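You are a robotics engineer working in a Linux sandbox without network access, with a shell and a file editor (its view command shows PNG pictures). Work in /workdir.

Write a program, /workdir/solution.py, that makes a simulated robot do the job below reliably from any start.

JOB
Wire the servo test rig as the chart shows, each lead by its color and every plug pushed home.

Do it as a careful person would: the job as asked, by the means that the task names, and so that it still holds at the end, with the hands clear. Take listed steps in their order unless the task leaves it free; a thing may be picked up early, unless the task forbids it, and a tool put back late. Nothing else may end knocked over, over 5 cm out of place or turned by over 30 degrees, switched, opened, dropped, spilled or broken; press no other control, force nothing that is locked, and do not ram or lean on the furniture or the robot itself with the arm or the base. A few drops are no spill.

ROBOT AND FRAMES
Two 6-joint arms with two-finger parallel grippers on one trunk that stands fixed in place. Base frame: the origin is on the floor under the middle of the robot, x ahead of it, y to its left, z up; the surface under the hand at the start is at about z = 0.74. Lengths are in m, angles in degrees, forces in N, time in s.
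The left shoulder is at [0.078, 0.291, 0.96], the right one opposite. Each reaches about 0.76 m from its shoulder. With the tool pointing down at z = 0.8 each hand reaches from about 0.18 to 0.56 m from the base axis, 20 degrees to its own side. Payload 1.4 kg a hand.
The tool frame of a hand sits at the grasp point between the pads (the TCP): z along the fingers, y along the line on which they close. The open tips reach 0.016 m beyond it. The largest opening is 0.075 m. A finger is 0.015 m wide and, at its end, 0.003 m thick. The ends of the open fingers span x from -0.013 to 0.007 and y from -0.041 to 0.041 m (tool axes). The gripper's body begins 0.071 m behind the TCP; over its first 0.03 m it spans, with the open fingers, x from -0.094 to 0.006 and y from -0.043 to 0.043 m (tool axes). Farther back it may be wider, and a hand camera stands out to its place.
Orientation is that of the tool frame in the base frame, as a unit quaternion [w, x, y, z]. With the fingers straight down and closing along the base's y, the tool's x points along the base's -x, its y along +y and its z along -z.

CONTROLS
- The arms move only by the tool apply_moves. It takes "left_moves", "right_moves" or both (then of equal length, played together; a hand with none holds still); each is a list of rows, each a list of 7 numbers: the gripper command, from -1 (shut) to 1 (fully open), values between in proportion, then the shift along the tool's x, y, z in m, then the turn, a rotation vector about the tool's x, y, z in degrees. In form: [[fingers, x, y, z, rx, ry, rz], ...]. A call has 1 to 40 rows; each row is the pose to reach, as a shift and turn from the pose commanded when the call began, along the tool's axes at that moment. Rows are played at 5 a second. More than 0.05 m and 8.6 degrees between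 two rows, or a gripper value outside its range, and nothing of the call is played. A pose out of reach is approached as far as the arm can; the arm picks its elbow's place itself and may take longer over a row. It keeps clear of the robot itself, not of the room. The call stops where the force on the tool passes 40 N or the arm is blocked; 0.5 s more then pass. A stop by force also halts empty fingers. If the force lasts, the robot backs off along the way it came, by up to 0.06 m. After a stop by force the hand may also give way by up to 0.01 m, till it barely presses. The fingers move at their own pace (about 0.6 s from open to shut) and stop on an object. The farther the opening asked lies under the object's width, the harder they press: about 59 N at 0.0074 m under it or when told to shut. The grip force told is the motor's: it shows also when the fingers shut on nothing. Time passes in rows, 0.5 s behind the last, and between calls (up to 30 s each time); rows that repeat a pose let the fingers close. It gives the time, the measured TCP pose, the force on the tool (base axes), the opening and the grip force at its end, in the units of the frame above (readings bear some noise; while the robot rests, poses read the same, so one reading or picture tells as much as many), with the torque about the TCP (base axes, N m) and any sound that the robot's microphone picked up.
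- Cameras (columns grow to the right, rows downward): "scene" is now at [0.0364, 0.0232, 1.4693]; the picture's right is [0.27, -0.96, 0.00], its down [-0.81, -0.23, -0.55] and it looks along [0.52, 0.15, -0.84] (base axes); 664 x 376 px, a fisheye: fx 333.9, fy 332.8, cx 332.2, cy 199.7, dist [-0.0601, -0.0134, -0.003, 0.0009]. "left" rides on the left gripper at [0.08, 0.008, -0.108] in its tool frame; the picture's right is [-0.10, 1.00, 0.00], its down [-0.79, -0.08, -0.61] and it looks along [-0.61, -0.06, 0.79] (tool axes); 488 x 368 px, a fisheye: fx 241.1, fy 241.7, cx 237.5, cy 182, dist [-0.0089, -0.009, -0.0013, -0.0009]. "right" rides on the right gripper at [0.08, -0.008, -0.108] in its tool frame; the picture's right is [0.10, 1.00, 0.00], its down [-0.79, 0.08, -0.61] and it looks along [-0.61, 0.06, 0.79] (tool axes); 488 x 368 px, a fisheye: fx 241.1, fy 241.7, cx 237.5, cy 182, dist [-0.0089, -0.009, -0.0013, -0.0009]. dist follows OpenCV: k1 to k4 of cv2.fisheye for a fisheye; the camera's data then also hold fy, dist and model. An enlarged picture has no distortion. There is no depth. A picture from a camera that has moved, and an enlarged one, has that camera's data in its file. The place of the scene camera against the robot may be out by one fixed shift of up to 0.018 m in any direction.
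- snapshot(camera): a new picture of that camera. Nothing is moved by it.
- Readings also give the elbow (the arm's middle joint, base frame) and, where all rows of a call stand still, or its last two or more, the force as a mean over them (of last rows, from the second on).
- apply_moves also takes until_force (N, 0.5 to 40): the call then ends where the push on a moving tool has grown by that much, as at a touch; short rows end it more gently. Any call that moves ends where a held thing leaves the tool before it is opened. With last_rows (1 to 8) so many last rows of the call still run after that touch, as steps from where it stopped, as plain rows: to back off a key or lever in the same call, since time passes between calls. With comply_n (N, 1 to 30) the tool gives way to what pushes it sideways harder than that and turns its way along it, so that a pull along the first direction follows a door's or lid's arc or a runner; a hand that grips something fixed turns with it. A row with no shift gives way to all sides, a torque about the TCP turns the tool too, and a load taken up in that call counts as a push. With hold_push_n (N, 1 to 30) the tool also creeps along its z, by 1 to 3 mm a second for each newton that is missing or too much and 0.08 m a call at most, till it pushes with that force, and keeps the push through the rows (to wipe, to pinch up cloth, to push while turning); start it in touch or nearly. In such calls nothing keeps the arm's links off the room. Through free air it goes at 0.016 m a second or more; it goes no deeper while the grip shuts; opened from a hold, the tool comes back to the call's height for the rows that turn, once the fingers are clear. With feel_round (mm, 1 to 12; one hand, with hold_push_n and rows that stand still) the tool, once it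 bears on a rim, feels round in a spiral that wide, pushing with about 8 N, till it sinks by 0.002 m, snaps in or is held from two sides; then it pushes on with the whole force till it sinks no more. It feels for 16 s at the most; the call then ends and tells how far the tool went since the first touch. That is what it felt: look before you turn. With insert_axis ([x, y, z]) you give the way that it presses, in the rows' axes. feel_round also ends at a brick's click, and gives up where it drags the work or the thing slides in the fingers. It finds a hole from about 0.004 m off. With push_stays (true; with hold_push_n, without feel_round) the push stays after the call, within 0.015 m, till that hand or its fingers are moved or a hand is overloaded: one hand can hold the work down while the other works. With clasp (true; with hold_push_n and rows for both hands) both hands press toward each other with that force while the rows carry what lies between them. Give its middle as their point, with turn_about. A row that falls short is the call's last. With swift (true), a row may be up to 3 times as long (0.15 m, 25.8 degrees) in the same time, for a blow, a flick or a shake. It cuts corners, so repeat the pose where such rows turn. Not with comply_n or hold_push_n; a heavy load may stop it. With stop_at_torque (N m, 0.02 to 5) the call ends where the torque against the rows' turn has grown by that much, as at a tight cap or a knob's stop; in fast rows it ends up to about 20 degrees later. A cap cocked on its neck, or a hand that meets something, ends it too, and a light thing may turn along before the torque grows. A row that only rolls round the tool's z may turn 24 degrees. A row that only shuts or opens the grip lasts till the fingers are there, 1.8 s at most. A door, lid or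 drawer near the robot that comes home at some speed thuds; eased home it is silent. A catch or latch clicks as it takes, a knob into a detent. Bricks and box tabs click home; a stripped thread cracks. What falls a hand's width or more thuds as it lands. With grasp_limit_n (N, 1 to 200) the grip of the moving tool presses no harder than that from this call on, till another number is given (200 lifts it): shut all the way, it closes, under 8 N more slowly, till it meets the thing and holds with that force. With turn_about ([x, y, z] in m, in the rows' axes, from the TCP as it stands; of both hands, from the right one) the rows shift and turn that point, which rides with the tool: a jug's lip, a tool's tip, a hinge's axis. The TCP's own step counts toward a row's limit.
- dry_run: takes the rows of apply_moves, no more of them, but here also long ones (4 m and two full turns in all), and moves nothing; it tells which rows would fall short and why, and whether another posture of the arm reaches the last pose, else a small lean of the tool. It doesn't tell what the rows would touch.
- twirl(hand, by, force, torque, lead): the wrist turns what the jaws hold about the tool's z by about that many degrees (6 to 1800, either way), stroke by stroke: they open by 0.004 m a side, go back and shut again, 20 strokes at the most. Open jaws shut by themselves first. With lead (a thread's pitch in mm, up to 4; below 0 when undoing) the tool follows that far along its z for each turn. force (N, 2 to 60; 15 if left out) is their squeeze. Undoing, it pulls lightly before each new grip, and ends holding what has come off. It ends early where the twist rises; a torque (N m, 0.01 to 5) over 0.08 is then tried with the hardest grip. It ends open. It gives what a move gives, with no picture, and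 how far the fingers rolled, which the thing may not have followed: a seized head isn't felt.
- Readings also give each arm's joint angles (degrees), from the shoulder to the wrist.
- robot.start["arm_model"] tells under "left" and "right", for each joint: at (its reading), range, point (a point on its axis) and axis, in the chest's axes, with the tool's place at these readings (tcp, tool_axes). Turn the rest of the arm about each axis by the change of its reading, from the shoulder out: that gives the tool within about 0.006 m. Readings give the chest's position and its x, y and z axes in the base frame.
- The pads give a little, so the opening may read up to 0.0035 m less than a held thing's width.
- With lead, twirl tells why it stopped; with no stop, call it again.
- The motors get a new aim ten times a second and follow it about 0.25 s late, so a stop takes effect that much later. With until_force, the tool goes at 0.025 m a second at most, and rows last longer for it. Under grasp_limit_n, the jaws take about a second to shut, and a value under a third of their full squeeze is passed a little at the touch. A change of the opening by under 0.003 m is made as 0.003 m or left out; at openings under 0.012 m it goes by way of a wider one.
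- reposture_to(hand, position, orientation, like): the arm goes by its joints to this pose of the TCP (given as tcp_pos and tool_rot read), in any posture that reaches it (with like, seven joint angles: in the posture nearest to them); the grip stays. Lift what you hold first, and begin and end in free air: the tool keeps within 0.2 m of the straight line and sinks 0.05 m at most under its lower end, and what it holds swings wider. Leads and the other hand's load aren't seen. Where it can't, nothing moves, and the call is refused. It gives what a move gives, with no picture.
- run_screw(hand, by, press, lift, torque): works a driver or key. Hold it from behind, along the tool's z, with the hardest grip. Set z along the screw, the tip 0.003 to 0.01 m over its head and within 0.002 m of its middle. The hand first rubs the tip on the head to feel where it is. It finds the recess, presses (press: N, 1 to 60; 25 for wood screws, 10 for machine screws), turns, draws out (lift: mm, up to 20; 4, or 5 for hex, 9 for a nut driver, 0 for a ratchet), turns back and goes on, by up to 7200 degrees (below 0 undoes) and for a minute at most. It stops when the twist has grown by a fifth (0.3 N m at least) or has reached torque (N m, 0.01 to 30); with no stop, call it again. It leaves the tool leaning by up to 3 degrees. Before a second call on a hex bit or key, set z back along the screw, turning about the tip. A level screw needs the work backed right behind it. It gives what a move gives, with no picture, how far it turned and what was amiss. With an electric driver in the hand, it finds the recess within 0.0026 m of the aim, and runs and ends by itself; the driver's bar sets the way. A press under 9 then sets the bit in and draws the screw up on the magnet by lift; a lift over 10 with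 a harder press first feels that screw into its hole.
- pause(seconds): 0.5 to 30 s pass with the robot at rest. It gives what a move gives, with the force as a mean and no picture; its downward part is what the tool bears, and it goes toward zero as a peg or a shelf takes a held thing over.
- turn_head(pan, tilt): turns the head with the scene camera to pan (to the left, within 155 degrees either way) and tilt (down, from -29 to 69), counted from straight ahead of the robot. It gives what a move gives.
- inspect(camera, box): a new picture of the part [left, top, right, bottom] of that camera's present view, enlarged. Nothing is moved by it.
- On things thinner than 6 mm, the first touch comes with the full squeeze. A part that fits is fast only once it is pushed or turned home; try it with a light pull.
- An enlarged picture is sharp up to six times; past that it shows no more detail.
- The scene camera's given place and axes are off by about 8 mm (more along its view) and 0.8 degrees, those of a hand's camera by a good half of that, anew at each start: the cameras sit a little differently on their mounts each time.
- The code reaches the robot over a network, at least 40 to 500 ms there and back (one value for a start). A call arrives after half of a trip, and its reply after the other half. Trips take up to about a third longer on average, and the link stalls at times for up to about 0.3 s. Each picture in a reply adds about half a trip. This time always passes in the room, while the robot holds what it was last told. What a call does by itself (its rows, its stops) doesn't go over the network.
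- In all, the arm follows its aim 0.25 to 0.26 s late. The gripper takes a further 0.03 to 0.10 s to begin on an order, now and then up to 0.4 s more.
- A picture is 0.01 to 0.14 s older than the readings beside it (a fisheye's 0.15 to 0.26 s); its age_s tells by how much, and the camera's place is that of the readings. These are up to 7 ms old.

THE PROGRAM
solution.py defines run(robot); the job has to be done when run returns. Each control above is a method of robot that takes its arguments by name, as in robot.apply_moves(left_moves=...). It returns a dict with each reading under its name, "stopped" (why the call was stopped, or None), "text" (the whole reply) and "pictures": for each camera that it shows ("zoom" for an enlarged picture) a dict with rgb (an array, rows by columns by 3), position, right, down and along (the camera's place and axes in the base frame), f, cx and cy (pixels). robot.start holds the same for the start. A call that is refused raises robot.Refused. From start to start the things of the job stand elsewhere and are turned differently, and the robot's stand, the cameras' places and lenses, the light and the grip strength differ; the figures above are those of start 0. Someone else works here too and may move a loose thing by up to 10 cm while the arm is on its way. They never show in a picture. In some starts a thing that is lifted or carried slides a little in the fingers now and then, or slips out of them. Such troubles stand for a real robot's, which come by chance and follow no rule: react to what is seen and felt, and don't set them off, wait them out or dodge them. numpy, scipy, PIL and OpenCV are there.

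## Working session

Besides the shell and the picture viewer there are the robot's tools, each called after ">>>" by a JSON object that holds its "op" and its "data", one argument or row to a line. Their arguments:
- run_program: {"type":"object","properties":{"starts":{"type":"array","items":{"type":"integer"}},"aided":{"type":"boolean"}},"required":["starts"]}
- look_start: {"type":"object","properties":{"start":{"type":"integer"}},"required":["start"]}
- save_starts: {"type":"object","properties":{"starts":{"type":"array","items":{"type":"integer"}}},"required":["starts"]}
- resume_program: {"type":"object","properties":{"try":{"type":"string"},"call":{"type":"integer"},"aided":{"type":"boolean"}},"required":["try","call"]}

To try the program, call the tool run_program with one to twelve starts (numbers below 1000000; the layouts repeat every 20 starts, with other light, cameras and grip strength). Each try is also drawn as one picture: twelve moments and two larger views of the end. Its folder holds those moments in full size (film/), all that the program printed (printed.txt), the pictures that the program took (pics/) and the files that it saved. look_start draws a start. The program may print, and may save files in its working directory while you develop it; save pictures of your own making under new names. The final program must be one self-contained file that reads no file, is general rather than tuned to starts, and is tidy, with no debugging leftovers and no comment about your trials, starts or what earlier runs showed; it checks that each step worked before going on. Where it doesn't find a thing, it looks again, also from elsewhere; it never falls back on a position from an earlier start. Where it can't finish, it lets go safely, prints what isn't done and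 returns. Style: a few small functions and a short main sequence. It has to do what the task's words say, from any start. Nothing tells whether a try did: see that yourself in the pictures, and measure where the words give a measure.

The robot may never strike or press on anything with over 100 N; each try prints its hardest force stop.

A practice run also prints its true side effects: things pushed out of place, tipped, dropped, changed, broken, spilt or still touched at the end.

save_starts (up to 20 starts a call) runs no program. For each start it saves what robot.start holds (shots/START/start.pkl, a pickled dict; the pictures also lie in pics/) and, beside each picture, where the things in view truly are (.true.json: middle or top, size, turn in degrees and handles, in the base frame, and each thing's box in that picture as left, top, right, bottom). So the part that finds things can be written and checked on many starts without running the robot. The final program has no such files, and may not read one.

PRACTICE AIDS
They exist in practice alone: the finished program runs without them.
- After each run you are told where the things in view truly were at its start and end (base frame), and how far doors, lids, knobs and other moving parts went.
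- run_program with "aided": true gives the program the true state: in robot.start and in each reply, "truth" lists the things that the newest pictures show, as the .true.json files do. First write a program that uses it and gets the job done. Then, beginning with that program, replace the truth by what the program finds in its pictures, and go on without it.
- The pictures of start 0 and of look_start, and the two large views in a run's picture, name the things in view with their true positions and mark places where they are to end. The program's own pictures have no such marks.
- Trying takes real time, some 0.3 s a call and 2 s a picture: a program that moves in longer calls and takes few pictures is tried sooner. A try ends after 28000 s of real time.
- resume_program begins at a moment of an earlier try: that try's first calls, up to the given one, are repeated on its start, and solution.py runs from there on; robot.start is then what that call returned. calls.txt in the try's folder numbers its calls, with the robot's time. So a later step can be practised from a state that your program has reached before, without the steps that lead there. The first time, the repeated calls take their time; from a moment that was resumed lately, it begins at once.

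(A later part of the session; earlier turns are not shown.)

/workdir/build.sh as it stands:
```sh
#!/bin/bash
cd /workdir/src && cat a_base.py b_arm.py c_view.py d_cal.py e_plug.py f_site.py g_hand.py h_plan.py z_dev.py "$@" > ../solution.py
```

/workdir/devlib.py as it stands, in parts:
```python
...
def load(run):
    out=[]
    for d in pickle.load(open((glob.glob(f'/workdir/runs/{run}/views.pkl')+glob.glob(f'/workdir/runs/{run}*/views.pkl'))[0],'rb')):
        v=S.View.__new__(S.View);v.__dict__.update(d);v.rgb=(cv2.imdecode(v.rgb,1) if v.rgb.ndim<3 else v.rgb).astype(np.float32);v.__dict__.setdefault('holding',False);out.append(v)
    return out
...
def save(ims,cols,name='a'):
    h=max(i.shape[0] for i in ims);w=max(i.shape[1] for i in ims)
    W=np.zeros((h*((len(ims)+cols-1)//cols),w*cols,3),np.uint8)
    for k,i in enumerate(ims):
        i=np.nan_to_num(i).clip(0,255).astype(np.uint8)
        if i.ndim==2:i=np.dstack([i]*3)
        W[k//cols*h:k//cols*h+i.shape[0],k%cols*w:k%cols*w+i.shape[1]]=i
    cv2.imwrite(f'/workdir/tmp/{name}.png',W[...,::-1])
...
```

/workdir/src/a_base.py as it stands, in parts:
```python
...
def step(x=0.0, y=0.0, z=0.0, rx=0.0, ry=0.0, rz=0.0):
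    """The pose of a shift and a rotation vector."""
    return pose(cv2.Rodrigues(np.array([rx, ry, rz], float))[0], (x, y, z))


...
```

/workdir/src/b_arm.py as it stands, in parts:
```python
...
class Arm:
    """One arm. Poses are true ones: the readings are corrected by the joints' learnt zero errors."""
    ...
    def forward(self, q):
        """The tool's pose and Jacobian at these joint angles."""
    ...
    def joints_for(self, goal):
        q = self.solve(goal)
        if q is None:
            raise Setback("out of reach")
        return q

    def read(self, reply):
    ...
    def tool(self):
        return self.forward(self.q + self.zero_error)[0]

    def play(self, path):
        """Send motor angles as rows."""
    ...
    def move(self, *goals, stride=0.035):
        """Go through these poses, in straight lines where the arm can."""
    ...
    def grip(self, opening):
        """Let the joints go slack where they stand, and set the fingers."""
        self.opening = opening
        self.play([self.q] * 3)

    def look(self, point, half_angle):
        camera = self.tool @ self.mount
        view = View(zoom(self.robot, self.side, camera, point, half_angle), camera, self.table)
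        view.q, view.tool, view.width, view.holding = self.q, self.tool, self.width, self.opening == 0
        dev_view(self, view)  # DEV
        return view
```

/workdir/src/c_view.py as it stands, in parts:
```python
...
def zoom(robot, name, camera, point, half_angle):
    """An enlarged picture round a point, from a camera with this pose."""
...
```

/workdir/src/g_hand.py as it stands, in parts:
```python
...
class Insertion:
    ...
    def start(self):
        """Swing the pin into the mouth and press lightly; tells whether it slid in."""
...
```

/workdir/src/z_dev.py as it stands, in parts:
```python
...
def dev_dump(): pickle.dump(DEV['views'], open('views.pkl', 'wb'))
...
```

View /workdir/tmp/a.png

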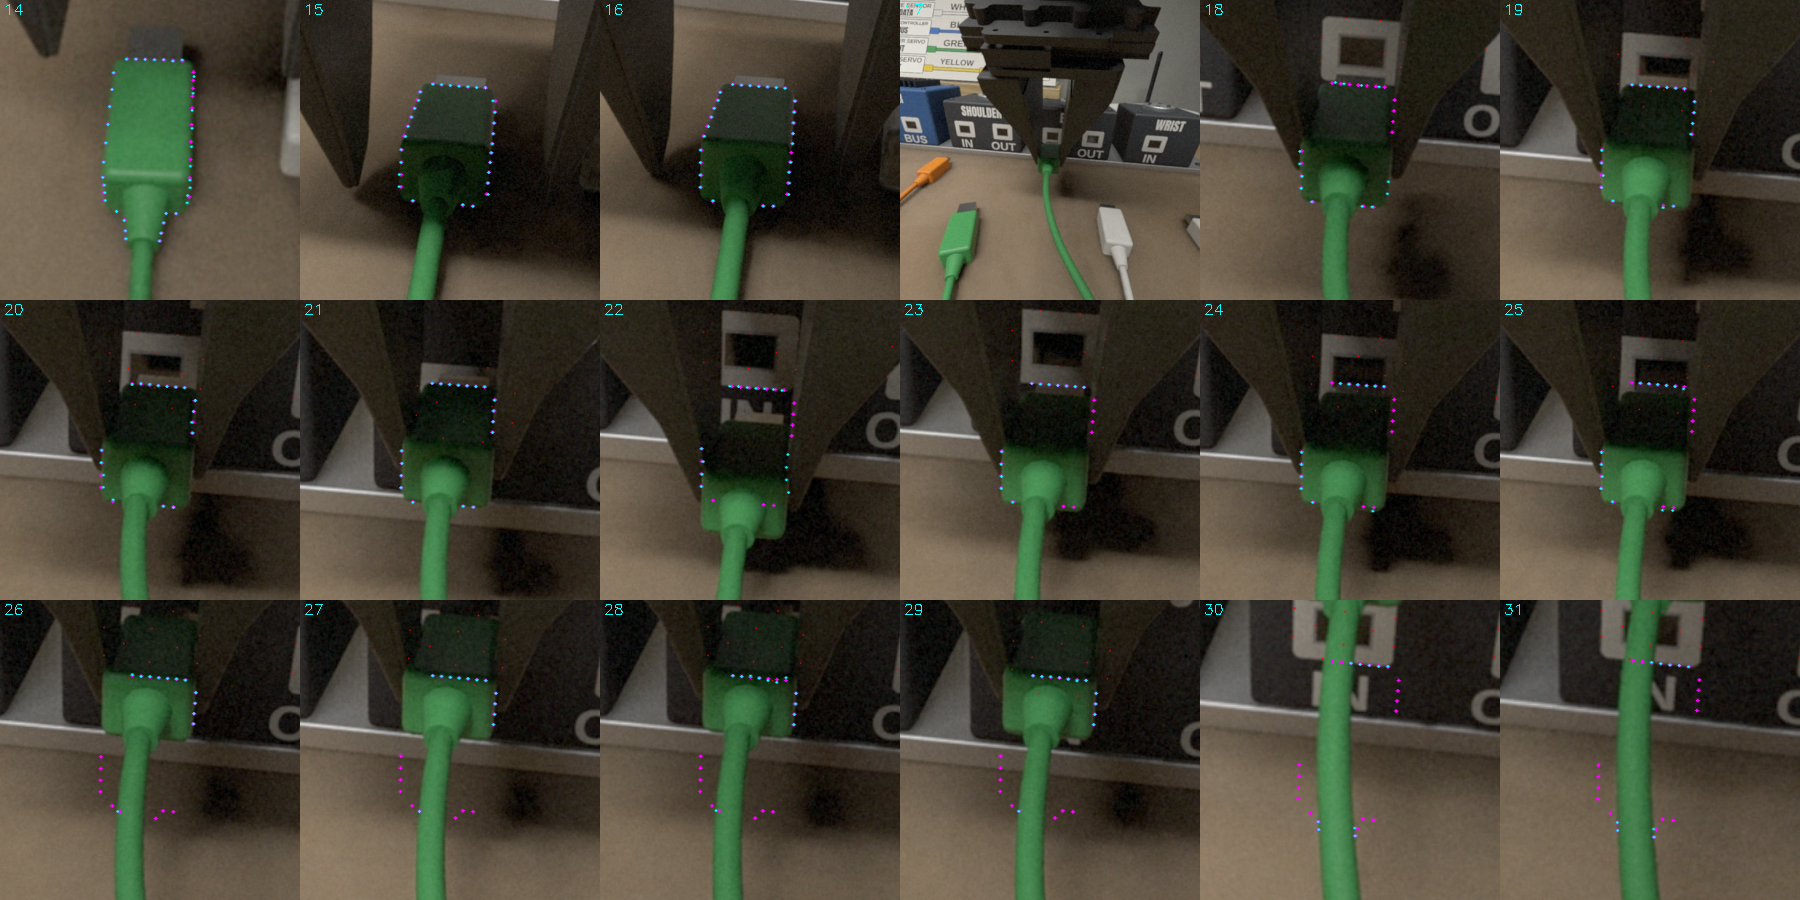

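```bash
cd /workdir && cut -c1-170 runs/014_start1/log.txt | sed -n '/^STEP/,$p' | grep -v "rig fit\|^   line\|hold #\|^   down\|parked\|^   [a-z]* \[(\|^   hold " | head -130
```

```text
STEP t 63.9 view 11 wired []
TRANSFER orange [ -70. -152.] -> [-100. -500.] 0 right 0
   find #14 orange score 0.98 share 1.00 [ 454.08 -162.28  745.39] [ 2.24 -0.31] -14.0
   find #15 orange score 0.56 share 0.75 [ 454.43 -164.33  745.25] [ 1.6  -0.62] -14.7
   pick miss [-7.23 -2.65  1.   -0.73  1.53  0.6 ]
   find #16 orange score 0.58 share 0.90 [ 452.4  -163.47  746.57] [-0.15  0.01] -15.0
   pick miss [-0.61 -1.21 -1.71 -0.29 -0.47  0.31]
   width 0.0132
   truth [ 451. -154.  747.] -13.0 90 believed [ 452.05 -163.09  745.67]
   set down [ 0.    0.77  2.68 -0.15  0.11 -0.67]
STEP t 111.3 view 17 wired []
WIRE green [ -76. -215.] -> 8 right bearing 16
   find #20 green score 0.95 share 1.00 [ 443.78 -224.2   744.71] [-1.42  0.16] 18.8
   find #21 green score 0.62 share 0.73 [ 442.1  -226.26  745.67] [2.39 1.17] 22.8
   pick miss [-6.17  4.13  0.63  0.34  0.55 -3.93]
   find #22 green score 0.59 share 0.86 [ 445.95 -226.1   744.88] [1.34 1.46] 18.6
   pick miss [-7.33  2.33 -1.45 -0.09  0.07  4.03]
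   find #23 green score 0.77 share 0.90 [ 444.19 -226.81  745.44] [0.63 1.14] 18.3
   pick miss [ 2.97 -1.31 -1.61  0.23  0.35 -0.02]
   width 0.0161
   truth [ 446. -219.  747.] 20.0 91 believed [ 450.1  -226.01  744.9 ]
   seen hit [ 2.16 -2.07]
   seen hit [-0.59 -0.68]
   started, by readings [10.03  0.54 -0.97] 
   truth [ 501. -164.  776.] 0.0 91 believed [ 504.09 -174.76  774.86]
   !! right 153.4 ['stopped in row 10 (right hand): the arm was blocked (hand on something outside); the commanded pose is now the measured one']
SETBACK green stopped in row 10 (right hand): the arm was blocked (hand on something outside); the commanded pose is now the measured one
STEP t 160.0 view 29 wired []
TRANSFER blue [-170.  297.] -> [-120. -100.] 0 left 0
   find #32 blue score 0.99 share 1.00 [361.97 287.42 743.29] [-0.12  0.24] -8.9
   find #33 blue score 0.59 share 0.97 [361.76 287.36 743.08] [0.46 0.87] -8.1
   pick miss [-8.7   5.03 -1.57  0.31  1.51 -0.05]
   find #34 blue score 0.63 share 0.87 [361.61 287.66 743.34] [1.11 0.96] -7.9
   pick miss [-3.24  2.84 -1.69  0.24  0.53  0.12]
   find #35 blue score 0.64 share 0.90 [361.37 287.59 743.14] [1.05 1.02] -8.1
   pick miss [-1.16  3.53 -1.62  0.39  0.34  0.28]
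   find #36 blue score 0.66 share 0.93 [360.02 288.01 744.02] [1.28 1.16] -7.3
   pick miss [ 3.58  0.22 -2.18  0.29 -0.49 -0.83]
SETBACK blue the fingers do not get round the blue plug
STEP t 189.7 view 37 wired []
WIRE green [ -53. -277.] -> 8 right bearing 16
   find #40 green score 0.90 share 1.00 [ 465.33 -289.38  743.94] [-0.14 -0.56] -16.3
   find #41 green score 0.74 share 0.87 [ 465.58 -288.42  744.94] [-0.25  1.86] -16.4
   pick miss [-8.69 -3.8  -1.46 -0.45 -0.93  0.25]
   find #42 green score 0.67 share 0.90 [ 463.18 -289.54  746.02] [0.24 1.74] -16.8
   pick miss [-0.28  0.29 -2.78 -0.19  0.44  0.33]
   find #43 green score 0.69 share 0.83 [ 462.21 -289.8   745.7 ] [0.27 1.95] -16.7
   pick miss [-0.64 -1.41  0.94  0.08  0.01 -0.16]
   width 0.0158
   truth [ 468. -280.  747.] -15.0 90 believed [ 464.7  -290.58  747.41]
   seen hit [14.13 16.34]
SETBACK green the green plug does not line up
   !! right 250.1 ['heard: snap']
STEP t 255.0 view 47 wired []
WIRE green [ -28. -195.] -> 8 right bearing 16
   find #50 green score 0.97 share 0.97 [ 491.05 -206.61  746.2 ] [-0.05  0.24] 19.9
   find #51 green score 0.50 share 0.83 [ 492.21 -205.45  746.04] [-0.13  1.49] 19.3
   pick miss [-9.44  0.04 -0.32  0.2   0.21  0.53]
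   find #52 green score 0.57 share 0.80 [ 490.35 -205.77  746.25] [-0.11  2.01] 19.4
   pick miss [ 0.55 -1.14  2.16 -0.48 -0.38 -0.23]
   find #53 green score 0.56 share 0.83 [ 490.13 -205.74  746.55] [-0.51  2.39] 19.3
   pick miss [ 0.69 -0.12  1.47 -0.36 -0.56 -0.01]
   width 0.0161
   truth [ 493. -197.  747.] 21.0 90 believed [ 491.68 -205.69  747.57]
   seen hit [12.37 13.32]
SETBACK green the green plug does not line up
STEP t 322.7 view 57 wired []
TRANSFER blue [-170.  297.] -> [-100.  -40.] 0 left 0
   find #60 blue score 0.99 share 1.00 [361.62 287.75 743.26] [-0.15 -0.08] -8.7
   find #61 blue score 0.55 share 0.83 [363.04 287.73 742.59] [ 0.05 -0.01] -7.8
   pick miss [-11.83  -2.21   2.54  -0.33   1.66  -0.97]
   find #62 blue score 0.66 share 0.87 [360.22 287.98 744.22] [2.32 1.34] -6.6
   pick miss [ 1.53 -1.04  0.66  0.18 -1.25 -0.96]
   width 0.0161
   truth [353. 298. 748.] -4.0 90 believed [365.32 290.71 745.18]
   set down [-1.2   2.11  6.37 -0.08  0.46 -0.38]
STEP t 360.2 view 63 wired []
WIRE red [-53. 294.] -> 0 left bearing 4
   find #66 red score 0.88 share 1.00 [480.83 285.34 743.67] [-0.08 -0.13] -9.0
   find #67 red score 0.58 share 0.86 [476.86 288.12 744.11] [-0.15 -0.39] -7.6
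   pick miss [-4.73 -1.73 -0.73 -0.17  1.91 -1.28]
   find #68 red score 0.56 share 0.79 [480.41 286.8  743.73] [ 0.01 -0.36] -8.6
   pick miss [-7.22  0.01 -0.42 -0.16  0.4   0.98]
   find #69 red score 0.61 share 0.79 [480.2  287.28 743.56] [0.31 0.2 ] -8.5
   pick miss [ 0.96  0.37 -0.46 -0.09 -0.43 -0.07]
   width 0.0132
   truth [468. 293. 747.] -6.0 90 believed [482.2  287.64 743.76]
   seen hit [0.1  0.42]
   started, by readings [ 6.38 -0.63 -1.5 ] 
   truth [499. 340. 776.] 1.0 90 believed [512.45 332.39 772.92]
   !! left 397.6 ['stopped in row 9 (left hand): the arm was blocked (hand on something outside); the commanded pose is now the measured one']
SETBACK red stopped in row 9 (left hand): the arm was blocked (hand on something outside); the commanded pose is now the measured one
STEP t 403.9 view 74 wired []
WIRE red [-63. 228.] -> 0 left bearing 4
   find #77 red score 0.98 share 1.00 [470.02 215.52 743.68] [ 0.24 -0.14] -25.5
   find #78 red score 0.61 share 0.86 [469.31 216.02 744.27] [ 0.07 -0.08] -25.2
   pick miss [-8.2  -2.15 -0.75 -0.43  1.61 -0.24]
   find #79 red score 0.62 share 0.89 [466.71 220.2  744.95] [ 0.83 -0.23] -23.9
   pick miss [ 1.53 -3.24  0.05 -0.02  0.78 -1.34]
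   find #80 red score 0.62 share 0.93 [468.54 219.43 744.17] [0.69 0.65] -24.0
   pick miss [-3.19  2.14 -1.2  -0.18 -0.75  0.41]
   find #81 red score 0.62 share 0.96 [468.49 217.13 744.93] [1.15 0.75] -24.2
   pick miss [-0.52  1.19 -0.26  0.17 -0.19  0.06]
   width 0.013
   truth [458. 228. 747.] -22.0 90 believed [470.43 219.05 745.6 ]
   seen hit [-1.19 -6.23]
   seen hit [1.04 2.14]
SETBACK red the red plug does not line up
END t 473.1
```

```bash
cd /workdir && sed -n '26,78p' runs/014_start1/calls.txt | awk '{printf "%s:%s:%s  ", $1,$2,substr($4,1,4)}'; echo; sed -n '175,196p' runs/014_start1/calls.txt | awk '{printf "%s:%s:%s  ", $1,$2,substr($4,1,4)}'; echo; ls -l --time-style=full-iso runs/014_start0/pics runs/014_start1/pics | grep png | awk '{print $7,$9}' | cut -c1-8,19- | sed -n '1p;4p;14p;20p;36,42p;60p;80p;100p;$p'; ls -l --time-style=full-iso runs/014_start*/log.txt runs/014_start*/film.png runs/014_start*/solution.py | awk '{print $7,$9}'; grep -n -B12 "blocked" runs/014_start1/log.txt | cut -c1-150 | head -30
```

```text
26:60.1:insp  27:61.7:appl  28:63.9:repo  29:75.1:insp  30:75.3:insp  31:75.6:insp  32:87.0:appl  33:87.2:insp  34:89.3:appl  35:91.6:appl  36:91.7:insp  37:94.3:appl  38:94.5:insp  39:96.1:appl  40:104.3:appl  41:105.5:appl  42:106.8:appl  43:108.5:appl  44:110.0:appl  45:111.3:repo  46:111.5:insp  47:111.7:insp  48:111.9:insp  49:123.7:appl  50:123.8:insp  51:125.9:appl  52:128.2:appl  53:128.3:insp  54:130.9:appl  55:131.1:insp  56:133.8:appl  57:133.9:insp  58:135.6:appl  59:139.6:appl  60:139.7:insp  61:140.8:insp  62:143.4:appl  63:143.6:insp  64:146.2:appl  65:146.4:insp  66:150.4:appl  67:150.6:insp  68:153.4:appl  69:154.9:appl  70:156.5:appl  71:158.0:appl  72:160.0:repo  73:160.1:insp  74:160.3:insp  75:160.5:insp  76:170.1:appl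  77:170.2:insp  78:172.2:appl  
175:360.6:insp  176:360.8:insp  177:370.6:appl  178:370.8:insp  179:372.9:appl  180:375.1:appl  181:375.2:insp  182:377.9:appl  183:378.0:insp  184:380.7:appl  185:380.8:insp  186:382.5:appl  187:386.2:appl  188:386.4:insp  189:387.5:insp  190:390.1:appl  191:390.3:insp  192:394.4:appl  193:394.6:insp  194:397.6:appl  195:399.1:appl  196:400.7:appl  
00:00:00 000_left.png
00:00:00 005_zoom.png
00:00:00 032_zoom.png
00:00:00 048_zoom.png
00:00:00 095_zoom.png
00:00:00 099_zoom.png
00:00:00 105_zoom.png
00:00:00 106_zoom.png
00:00:00 107_zoom.png
00:00:00 000_left.png
00:00:00 000_right.png
00:00:00 048_zoom.png
00:00:00 105_zoom.png
00:00:00 168_zoom.png
00:00:00 260_zoom.png
00:00:00.000000000 runs/014_start0/film.png
01:34:07.012375087 runs/014_start0/log.txt
01:30:20.740740389 runs/014_start0/solution.py
00:00:00.000000000 runs/014_start1/film.png
01:39:31.532375087 runs/014_start1/log.txt
01:30:21.356501909 runs/014_start1/solution.py
106-   hold [ 3.51 -0.76 -0.16 -0.02  1.3  -0.18] tip [-5.44  0.19 -4.36]
107-   seen hit [ 2.16 -2.07]
108-   line [ 0.03 -0.01 -0.2   0.24 -0.12 -0.08] hit [-0.64 -0.59]
109-   hold #27 green score 0.57 share 0.83 [ 487.34 -177.68  773.55] [-0.15  1.28] -1.7
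110-   rig fit 27 21 22 med 0.037 bias 0.13 [-0.    0.07  0.   -0.03 -0.03  0.02]
111-   hold [ 3.3  -0.85 -0.04 -0.06  1.57 -0.43] tip [-6.12 -2.78 -3.31]
112-   seen hit [-0.59 -0.68]
113-   started, by readings [10.03  0.54 -0.97] 
114-   truth [ 501. -164.  776.] 0.0 91 believed [ 504.09 -174.76  774.86]
115-   hold #28 green score 0.52 share 0.78 [ 503.59 -174.76  774.93] [ 0.88 -1.64] -1.9
116-   rig fit 28 20 21 med 0.048 bias 0.12 [-0.16 -0.35  0.73  0.03 -0.04 -0.04]
117-   hold [ 3.3  -0.83 -0.16 -0.06  2.34 -0.49] tip [10.17  0.9  -1.27]
118:   !! right 153.4 ['stopped in row 10 (right hand): the arm was blocked (hand on something outside); the commanded pose is now the measured one']
119:SETBACK green stopped in row 10 (right hand): the arm was blocked (hand on something outside); the commanded pose is now the measured one
--
270-   rig fit 71 15 15 med 0.027 bias 0.13 [-0.33 -0.   -0.05 -0.04 -0.01  0.01]
271-   hold [ 1.64  0.28  0.14 -0.02 -0.05  0.01] tip [-30.51  -5.25   3.39]
272-   line [-0.28  0.07 -0.13 -0.2  -0.39 -0.12] hit [-1.01  0.06]
273-   hold #72 red score 0.97 share 0.88 [497.84 332.55 771.6 ] [0.62 1.8 ] -1.7
274-   rig fit 72 11 11 med 0.047 bias 0.14 [ 1.16 -0.94  0.35 -0.01 -0.03  0.01]
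275-   hold [ 1.82  0.25  0.02 -0.05 -0.14  0.03] tip [-9.24 -0.97 -3.72]
276-   seen hit [0.1  0.42]
277-   started, by readings [ 6.38 -0.63 -1.5 ] 
278-   truth [499. 340. 776.] 1.0 90 believed [512.45 332.39 772.92]
279-   hold #73 red score 0.83 share 0.88 [513.39 332.41 772.91] [ 0.91 -0.38] -1.6
280-   rig fit 73 7 7 med 0.057 bias 0.20 [-0.04 -0.37 -0.4   0.02 -0.01 -0.01]
281-   hold [ 1.88  0.22  0.04 -0.08 -0.16  0.06] tip [ 6.37 -0.23 -1.13]
282:   !! left 397.6 ['stopped in row 9 (left hand): the arm was blocked (hand on something outside); the commanded pose is now the measured one']
283:SETBACK red stopped in row 9 (left hand): the arm was blocked (hand on something outside); the commanded pose is now the measured one
```

```bash
cd /workdir && cat > src/x_res.py <<'E'

def resumed(robot, k):
    now = robot.start
    robot.start = pickle.load(open('/workdir/shots/%d/start.pkl' % k, 'rb'))
    arms = [Arm(robot, s) for s in ('left', 'right')]
    for a in arms:
        a.read(now); a.q_aim = a.q
    return arms


def st(arm, note):
    p = arm.tool[:3, 3]
    t = min([t for t in arm.reply.get('truth', []) if 'plug' in t['name']] or [dict(centre=[0,0,0], tilt=0, yaw=0)], key=lambda t: norm(p - t['centre']))
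    print(note, 't', arm.reply['time_s'], 'tool', p * 1000, 'lag', np.degrees(arm.q_aim - arm.q).round(1), 'F', arm.force.round(1) if hasattr(arm, 'force') else arm.reply[arm.side + '_force'], t['centre'], t['tilt'], t['yaw'], (arm.reply['stopped'] or '')[:60], arm.heard)


def run(robot):
    L, R = resumed(robot, 1)
    arm = min((L, R), key=lambda a: a.tool[2, 3])
    arm.opening = 0; arm.heard = ''
    arm.look(arm.tool[:3, 3], 15); st(arm, 'start')
    t0 = arm.tool
    def aim(x, f):
        q = arm.joints_for(step(x=x) @ t0)
        t, jac = arm.forward(q)
        return q + jac.T @ np.r_[f, 0, 0, np.cross((0.035, 0, -0.014), (f, 0, 0))] / arm.STIFFNESS
    for most in (14, 18, 22, 25, 28, 31, 34):
        fs = list(np.linspace(0, most, 5)[1:])
        try:
            arm.play([aim(0.005 * f / most, f) for f in fs + [most]] + [aim(0.003, f) for f in fs[-2::-1] + [0]])
        except Setback: pass
        st(arm, 'press %d' % most)
        arm.play([arm.q] * 2); st(arm, '   slack')
        if arm.heard: break
    arm.look(arm.tool[:3, 3], 15)
    arm.grip(0.027); st(arm, 'open')
    arm.move(step(x=-0.01, z=0.03) @ arm.tool); arm.look(t0[:3, 3], 15); st(arm, 'up')
    dev_dump()
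E
./build.sh x_res.py
```

```text
(no output)
```

>>> {"op": "resume_program", "data": {
  "try": "014_start1",
  "call": 66,
  "aided": true
}}

```text
start 1: the program ran to its end; ended at 182 s after 19 calls; force stops 0; side effects: none; picture: runs/015_start1/film.png
truly, at the start (base frame, m): red lead middle [0.363, 0.274, 0.743]; red plug middle [0.465, 0.293, 0.747], turned -99.0 degrees; red plug middle [0.455, 0.225, 0.747], turned -98.0 degrees; orange lead middle [0.362, -0.099, 0.743]; orange plug middle [0.465, -0.088, 0.747], turned -103.0 degrees; orange plug middle [0.451, -0.154, 0.747], turned -103.0 degrees; white lead middle [0.281, -0.359, 0.743]; white plug middle [0.373, -0.312, 0.747], turned -82.0 degrees; white plug middle [0.383, -0.379, 0.747], turned -82.0 degrees; blue lead middle [0.256, 0.339, 0.743]; blue plug middle [0.36, 0.361, 0.747], turned -97.0 degrees; blue plug middle [0.351, 0.293, 0.747], turned -97.0 degrees; green lead middle [0.358, -0.271, 0.743]; green plug middle [0.446, -0.217, 0.747], turned -73.0 degrees; green plug middle [0.466, -0.282, 0.747], turned -73.0 degrees; yellow lead middle [0.31, 0.06, 0.743]
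truly, at the end (base frame, m): red lead middle [0.363, 0.274, 0.743]; red plug middle [0.465, 0.293, 0.747], turned -99.0 degrees; red plug middle [0.455, 0.225, 0.747], turned -98.0 degrees; orange lead middle [0.314, -0.426, 0.745]; orange plug middle [0.373, -0.303, 0.748], turned -39.0 degrees; orange plug middle [0.421, -0.497, 0.747], turned -99.0 degrees; white lead middle [0.283, -0.362, 0.743]; white plug middle [0.378, -0.33, 0.747], turned -89.0 degrees; white plug middle [0.383, -0.379, 0.747], turned -82.0 degrees; blue lead middle [0.256, 0.339, 0.743]; blue plug middle [0.36, 0.361, 0.747], turned -97.0 degrees; blue plug middle [0.351, 0.293, 0.747], turned -97.0 degrees; green lead middle [0.393, -0.196, 0.751]; green plug middle [0.504, -0.164, 0.775], turned -90.0 degrees; green plug middle [0.469, -0.279, 0.747], turned -105.0 degrees; yellow lead middle [0.31, 0.06, 0.743]
start t 150.4 tool [ 498.2 -162.1  789.7] lag [0. 0. 0. 0. 0. 0.] F [-0.5, -0.7, 1.2] [0.501, -0.164, 0.776] 91 -90.0  
press 14 t 153.2 tool [ 499.4 -161.6  789.3] lag [-0.1  0.   0.  -0.4 -0.  -0.1] F [-5.2, -1.7, 0.3] [0.502, -0.164, 0.776] 90 -90.0  
   slack t 154.3 tool [ 499.1 -161.1  789.3] lag [-0.1 -0.1  0.2 -0.2 -0.1  0. ] F [-3.7, -1.5, 0.2] [0.502, -0.164, 0.776] 90 -90.0  
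press 18 t 158.4 tool [ 499.8 -161.9  789.5] lag [-0.1 -0.   0.1 -0.5 -0.  -0. ] F [-2.3, -0.2, 1.8] [0.502, -0.164, 0.776] 90 -90.0  
   slack t 159.5 tool [ 499.5 -161.6  789.5] lag [-0.  -0.   0.1 -0.2  0.   0.1] F [-3.1, -0.7, -0.1] [0.502, -0.164, 0.776] 90 -90.0  
press 22 t 163.6 tool [ 501.2 -162.   789.7] lag [ 0.  -0.1  0.1 -0.2  0.1  0.3] F [-2.6, -0.8, 1.8] [0.504, -0.164, 0.776] 91 -90.0  
   slack t 164.7 tool [ 501.1 -162.1  789.6] lag [ 0.  0. -0.  0.  0.  0.] F [-3.0, -0.1, 0.9] [0.504, -0.164, 0.776] 91 -90.0  
press 25 t 167.4 tool [ 502.7 -162.5  790.9] lag [0. 0. 0. 0. 0. 0.] F [-2.0, 1.5, 2.8] [0.504, -0.164, 0.776] 90 -90.0 stopped in row 11 (right hand): the arm was blocked (hand on 
   slack t 168.5 tool [ 501.2 -162.3  789.8] lag [-0.1 -0.  -0.2 -0.   0.1  0.1] F [-1.2, 1.1, 0.1] [0.504, -0.164, 0.776] 90 -90.0  
press 28 t 171.0 tool [ 503.3 -162.8  791.1] lag [0. 0. 0. 0. 0. 0.] F [1.3, 1.6, -1.5] [0.504, -0.164, 0.776] 91 -90.0 stopped in row 10 (right hand): the arm was blocked (hand on 
   slack t 172.1 tool [ 501.6 -162.5  789.5] lag [-0.  -0.1 -0.  -0.3  0.3 -0. ] F [-1.3, 0.3, -1.7] [0.504, -0.164, 0.776] 91 -90.0  
press 31 t 174.6 tool [ 503.8 -163.   791.7] lag [0. 0. 0. 0. 0. 0.] F [2.1, 2.3, -2.8] [0.504, -0.164, 0.775] 92 -90.0 stopped in row 10 (right hand): the arm was blocked (hand on 
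   slack t 175.7 tool [ 501.5 -162.7  789.4] lag [-0.1 -0.2  0.  -0.4  0.2  0.1] F [-0.9, -0.6, -3.4] [0.504, -0.164, 0.775] 92 -90.0  
press 34 t 178.1 tool [ 503.  -163.1  790.7] lag [0. 0. 0. 0. 0. 0.] F [1.3, 2.6, -5.0] [0.504, -0.164, 0.775] 92 -90.0 stopped in row 9 (right hand): the arm was blocked (hand on  
   slack t 179.2 tool [ 501.5 -162.8  789.1] lag [-0.  -0.2  0.1 -0.4  0.2  0.1] F [-2.4, 0.2, -3.0] [0.504, -0.164, 0.775] 92 -90.0  
open t 180.8 tool [ 502.  -162.8  789.7] lag [ 0.  -0.1  0.3 -0.4  0.1  0. ] F [-4.0, 0.1, -1.8] [0.504, -0.164, 0.775] 92 -90.0  
up t 181.8 tool [ 498.1 -163.2  821.6] lag [ 0.4 -1.6  2.   0.9 -0.1  0.8] F [2.2, 0.8, 0.1] [0.504, -0.164, 0.775] 92 -90.0
```

>>> {"op": "resume_program", "data": {
  "try": "014_start1",
  "call": 192,
  "aided": true
}}

```text
start 1: the program ran to its end; ended at 426 s after 19 calls; force stops 0; side effects: none; picture: runs/016_start1/film.png
truly, at the start (base frame, m): red lead middle [0.363, 0.274, 0.743]; red plug middle [0.465, 0.293, 0.747], turned -99.0 degrees; red plug middle [0.455, 0.225, 0.747], turned -98.0 degrees; orange lead middle [0.362, -0.099, 0.743]; orange plug middle [0.465, -0.088, 0.747], turned -103.0 degrees; orange plug middle [0.451, -0.154, 0.747], turned -103.0 degrees; white lead middle [0.281, -0.359, 0.743]; white plug middle [0.373, -0.312, 0.747], turned -82.0 degrees; white plug middle [0.383, -0.379, 0.747], turned -82.0 degrees; blue lead middle [0.256, 0.339, 0.743]; blue plug middle [0.36, 0.361, 0.747], turned -97.0 degrees; blue plug middle [0.351, 0.293, 0.747], turned -97.0 degrees; green lead middle [0.358, -0.271, 0.743]; green plug middle [0.446, -0.217, 0.747], turned -73.0 degrees; green plug middle [0.466, -0.282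, 0.747], turned -73.0 degrees; yellow lead middle [0.31, 0.06, 0.743]
truly, at the end (base frame, m): red lead middle [0.389, 0.31, 0.751]; red plug middle [0.503, 0.34, 0.776], turned -90.0 degrees; red plug middle [0.458, 0.226, 0.747], turned -114.0 degrees; orange lead middle [0.314, -0.426, 0.745]; orange plug middle [0.373, -0.303, 0.748], turned -39.0 degrees; orange plug middle [0.421, -0.497, 0.747], turned -99.0 degrees; white lead middle [0.283, -0.362, 0.743]; white plug middle [0.378, -0.33, 0.747], turned -89.0 degrees; white plug middle [0.383, -0.379, 0.747], turned -82.0 degrees; blue lead middle [0.308, 0.016, 0.746]; blue plug middle [0.38, 0.121, 0.751], turned -48.0 degrees; blue plug middle [0.417, -0.038, 0.747], turned -95.0 degrees; green lead middle [0.393, -0.131, 0.743]; green plug middle [0.484, -0.15, 0.747], turned -119.0 degrees; green plug middle [0.487, -0.182, 0.747], turned -98.0 degrees; yellow lead middle [0.31, 0.06, 0.743]
start t 394.4 tool [496.4 336.1 783.6] lag [0. 0. 0. 0. 0. 0.] F [-3.4, -0.3, 0.1] [0.499, 0.34, 0.776] 89 -89.0  
press 14 t 397.3 tool [496.6 336.2 783.7] lag [ 0.   0.5 -0.8  0.3  0.   0. ] F [-3.0, 0.4, 1.3] [0.5, 0.34, 0.776] 89 -89.0  
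   slack t 398.4 tool [496.5 336.  783.7] lag [-0.  0. -0.  0. -0. -0.] F [-1.4, -0.5, -0.1] [0.5, 0.34, 0.776] 89 -89.0  
press 18 t 402.6 tool [497.3 336.7 783.5] lag [ 0.1  0.3 -0.6  0.3  0.1  0.1] F [-2.6, 0.0, 0.7] [0.5, 0.34, 0.776] 89 -89.0  
   slack t 403.7 tool [497.2 336.6 783.5] lag [-0.1  0.  -0.   0.  -0.2 -0.1] F [-2.1, -0.2, 1.0] [0.5, 0.34, 0.776] 89 -89.0  
press 22 t 407.8 tool [498.6 336.7 783.4] lag [ 0.1  0.2 -0.4  0.4  0.1  0.1] F [-5.7, 0.2, -0.6] [0.502, 0.34, 0.776] 89 -90.0  
   slack t 408.9 tool [498.5 337.2 783.5] lag [ 0.1  0.  -0.  -0.   0.   0.1] F [-4.8, -0.6, -0.7] [0.502, 0.34, 0.776] 89 -90.0  
press 25 t 411.5 tool [499.7 336.4 784.3] lag [0. 0. 0. 0. 0. 0.] F [-2.9, -1.2, 1.2] [0.502, 0.34, 0.776] 89 -90.0 stopped in row 10 (left hand): the arm was blocked (hand on  
   slack t 412.5 tool [498.7 337.  783.6] lag [ 0.1 -0.  -0.  -0.1  0.   0.1] F [-1.9, -0.1, 0.6] [0.502, 0.34, 0.776] 90 -90.0  
press 28 t 415.1 tool [501.5 336.2 785.6] lag [0. 0. 0. 0. 0. 0.] F [3.4, 0.0, -4.1] [0.502, 0.34, 0.776] 90 -90.0 stopped in row 10 (left hand): the arm was blocked (hand on  
   slack t 416.1 tool [498.7 336.9 783.6] lag [ 0.1 -0.1 -0.1 -0.4 -0.  -0. ] F [-0.9, 0.5, -2.0] [0.502, 0.34, 0.776] 90 -90.0  
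press 31 t 418.6 tool [501.9 336.1 785.1] lag [0. 0. 0. 0. 0. 0.] F [3.7, -0.3, -6.1] [0.502, 0.34, 0.776] 91 -90.0 stopped in row 9 (left hand): the arm was blocked (hand on s 
   slack t 419.6 tool [499.2 336.9 782.7] lag [ 0.1 -0.2 -0.1 -0.3  0.   0.1] F [-4.4, -0.2, -2.0] [0.502, 0.34, 0.776] 91 -90.0  
press 34 t 422.2 tool [501.3 336.4 785.1] lag [0. 0. 0. 0. 0. 0.] F [3.2, -1.2, -5.1] [0.503, 0.34, 0.776] 90 -90.0 stopped in row 10 (left hand): the arm was blocked (hand on  
   slack t 423.3 tool [499.4 336.9 783.1] lag [ 0.1 -0.2 -0.1 -0.2 -0.  -0. ] F [-0.8, 0.0, -2.2] [0.503, 0.34, 0.776] 90 -90.0  
open t 424.8 tool [499.4 337.4 783. ] lag [ 0.1 -0.   0.   0.   0.  -0. ] F [-3.0, 0.1, 0.7] [0.503, 0.34, 0.776] 90 -90.0  
up t 425.8 tool [498.1 338.5 817.1] lag [-0.1 -1.1  1.4  2.3 -0.2 -0.2] F [2.9, 0.5, 0.1] [0.503, 0.34, 0.776] 90 -90.0
```

```bash
cd /workdir && grep -h -o "the arm was blocked[^;]*" runs/00[5-9]*/log.txt runs/00[5-9]*/printed.txt runs/01[01]*/log.txt 2>/dev/null | sort | uniq -c; grep -l "blocked" runs/0*/log.txt; grep -h -B2 "blocked" runs/008_start0/log.txt runs/009_start0/log.txt | cut -c1-230 | head -12; grep "ramp\|relax" runs/011_start0/printed.txt | cut -c1-150 | head -10; python - <<'E'
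from devlib import *
ims=[]
for r in ('015','016','011'):
    fs=sorted(glob.glob(f'runs/{r}_*/pics/*zoom.png'))
    print(len(fs))
    fs=fs[-3:] if r!='011' else [fs[0],fs[3],fs[4]]
    ims+=[(255*(cv2.resize(cv2.imread(f),(488,488))[::-1,::-1,::-1]/255)**0.6) for f in fs]
save(ims,3)
E
```

```text
      7 the arm was blocked
      3 the arm was blocked (hand on something outside)
runs/008_start0/log.txt
runs/009_start0/log.txt
runs/011_start0/log.txt
runs/014_start1/log.txt
runs/015_start1/log.txt
runs/016_start1/log.txt
push 14 t 93.9 plug [-3.01  2.65  5.27  0.35 -0.53  0.38] lead [ -1.7   0.1  -5.2 -18.3   3.7  -0.5] F [-19.1  -0.4   0.6] w 0.016 [0.494, -0.173, 0.78] -90.0 90
push 16 t 95.2 plug [-2.18  2.37  5.68  0.36 -0.64  0.38] lead [ -1.9   0.   -5.9 -20.9   4.3  -0.4] F [-22.2  -0.9   1.3] w 0.016 [0.494, -0.173, 0.78] -90.0 90
   !! right 97.0 ['stopped in row 3 (right hand): the arm was blocked; the commanded pose is now the measured one']
--
push 12 t 369.1 plug [-0.86 -0.61  1.47  0.48 -1.65 -0.43] lead [ -1.   -1.   -4.8 -13.5   3.2  -0.3] F [-15.8  -0.6  -3.8] w 0.016 [0.501, -0.175, 0.776] -91.0 91
push 14 t 370.4 plug [ 0.31 -0.63  2.08  0.39 -1.54 -0.56] lead [ -1.3  -0.8  -5.9 -16.4   3.6  -0.5] F [-17.4  -1.2  -2.7] w 0.016 [0.502, -0.175, 0.776] -91.0 91
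   !! right 372.1 ['stopped in row 3 (right hand): the arm was blocked; the commanded pose is now the measured one']
ramp14 t 374.5 tool [ 497.  -176.4  786.8] lag [0. 0. 0. 0. 0. 0.] F [-1.3  0.9  3.5] [0.502, -0.175, 0.776] 90 stopped in row 5 (right hand): the arm
  relax t 375.6 tool [ 495.9 -176.2  786.4] lag [-0.1  0.1 -0.1 -0.   0.   0. ] F [-0.7 -0.4  0.6] [0.502, -0.175, 0.776] 90 None []
ramp17 t 378.2 tool [ 497.3 -176.7  786.9] lag [0. 0. 0. 0. 0. 0.] F [-2.   1.8  4. ] [0.502, -0.175, 0.776] 90 stopped in row 6 (right hand): the arm
  relax t 379.3 tool [ 496.1 -175.8  786.4] lag [-0.1 -0.  -0.  -0.1  0.  -0. ] F [0.6 0.1 2. ] [0.502, -0.175, 0.776] 90 None []
ramp20 t 382.3 tool [ 497.7 -176.6  787. ] lag [0. 0. 0. 0. 0. 0.] F [-0.3  0.7  2.3] [0.503, -0.175, 0.776] 90 stopped in row 8 (right hand): the arm
  relax t 383.3 tool [ 496.4 -175.8  786.4] lag [-0.1  0.  -0.1  0.1  0.1  0. ] F [-1.   0.5  0.3] [0.503, -0.175, 0.776] 90 None []
ramp25 t 386.5 tool [ 501.4 -176.9  787.6] lag [0. 0. 0. 0. 0. 0.] F [-0.6  1.6  0.4] [0.506, -0.176, 0.776] 91 stopped in row 10 (right hand): the ar
  relax t 387.6 tool [ 499.1 -176.2  785.9] lag [ 0.1 -0.  -0.4  1.2  0.1  0.2] F [-2.  -0.6 -2.4] [0.506, -0.176, 0.776] 91 None []
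  relax t 394.5 tool [ 499.4 -176.   786.3] lag [ 0.  -0.1 -0.3  1.1  0.1  0.3] F [-0.9 -0.2 -0.3] [0.506, -0.176, 0.776] 91 None []
  relax t 400.4 tool [ 499.1 -176.   786.1] lag [-0.  -0.1 -0.2  0.9 -0.   0.3] F [-1.7 -0.2  0.3] [0.506, -0.176, 0.776] 91 None []
3
3
10
```

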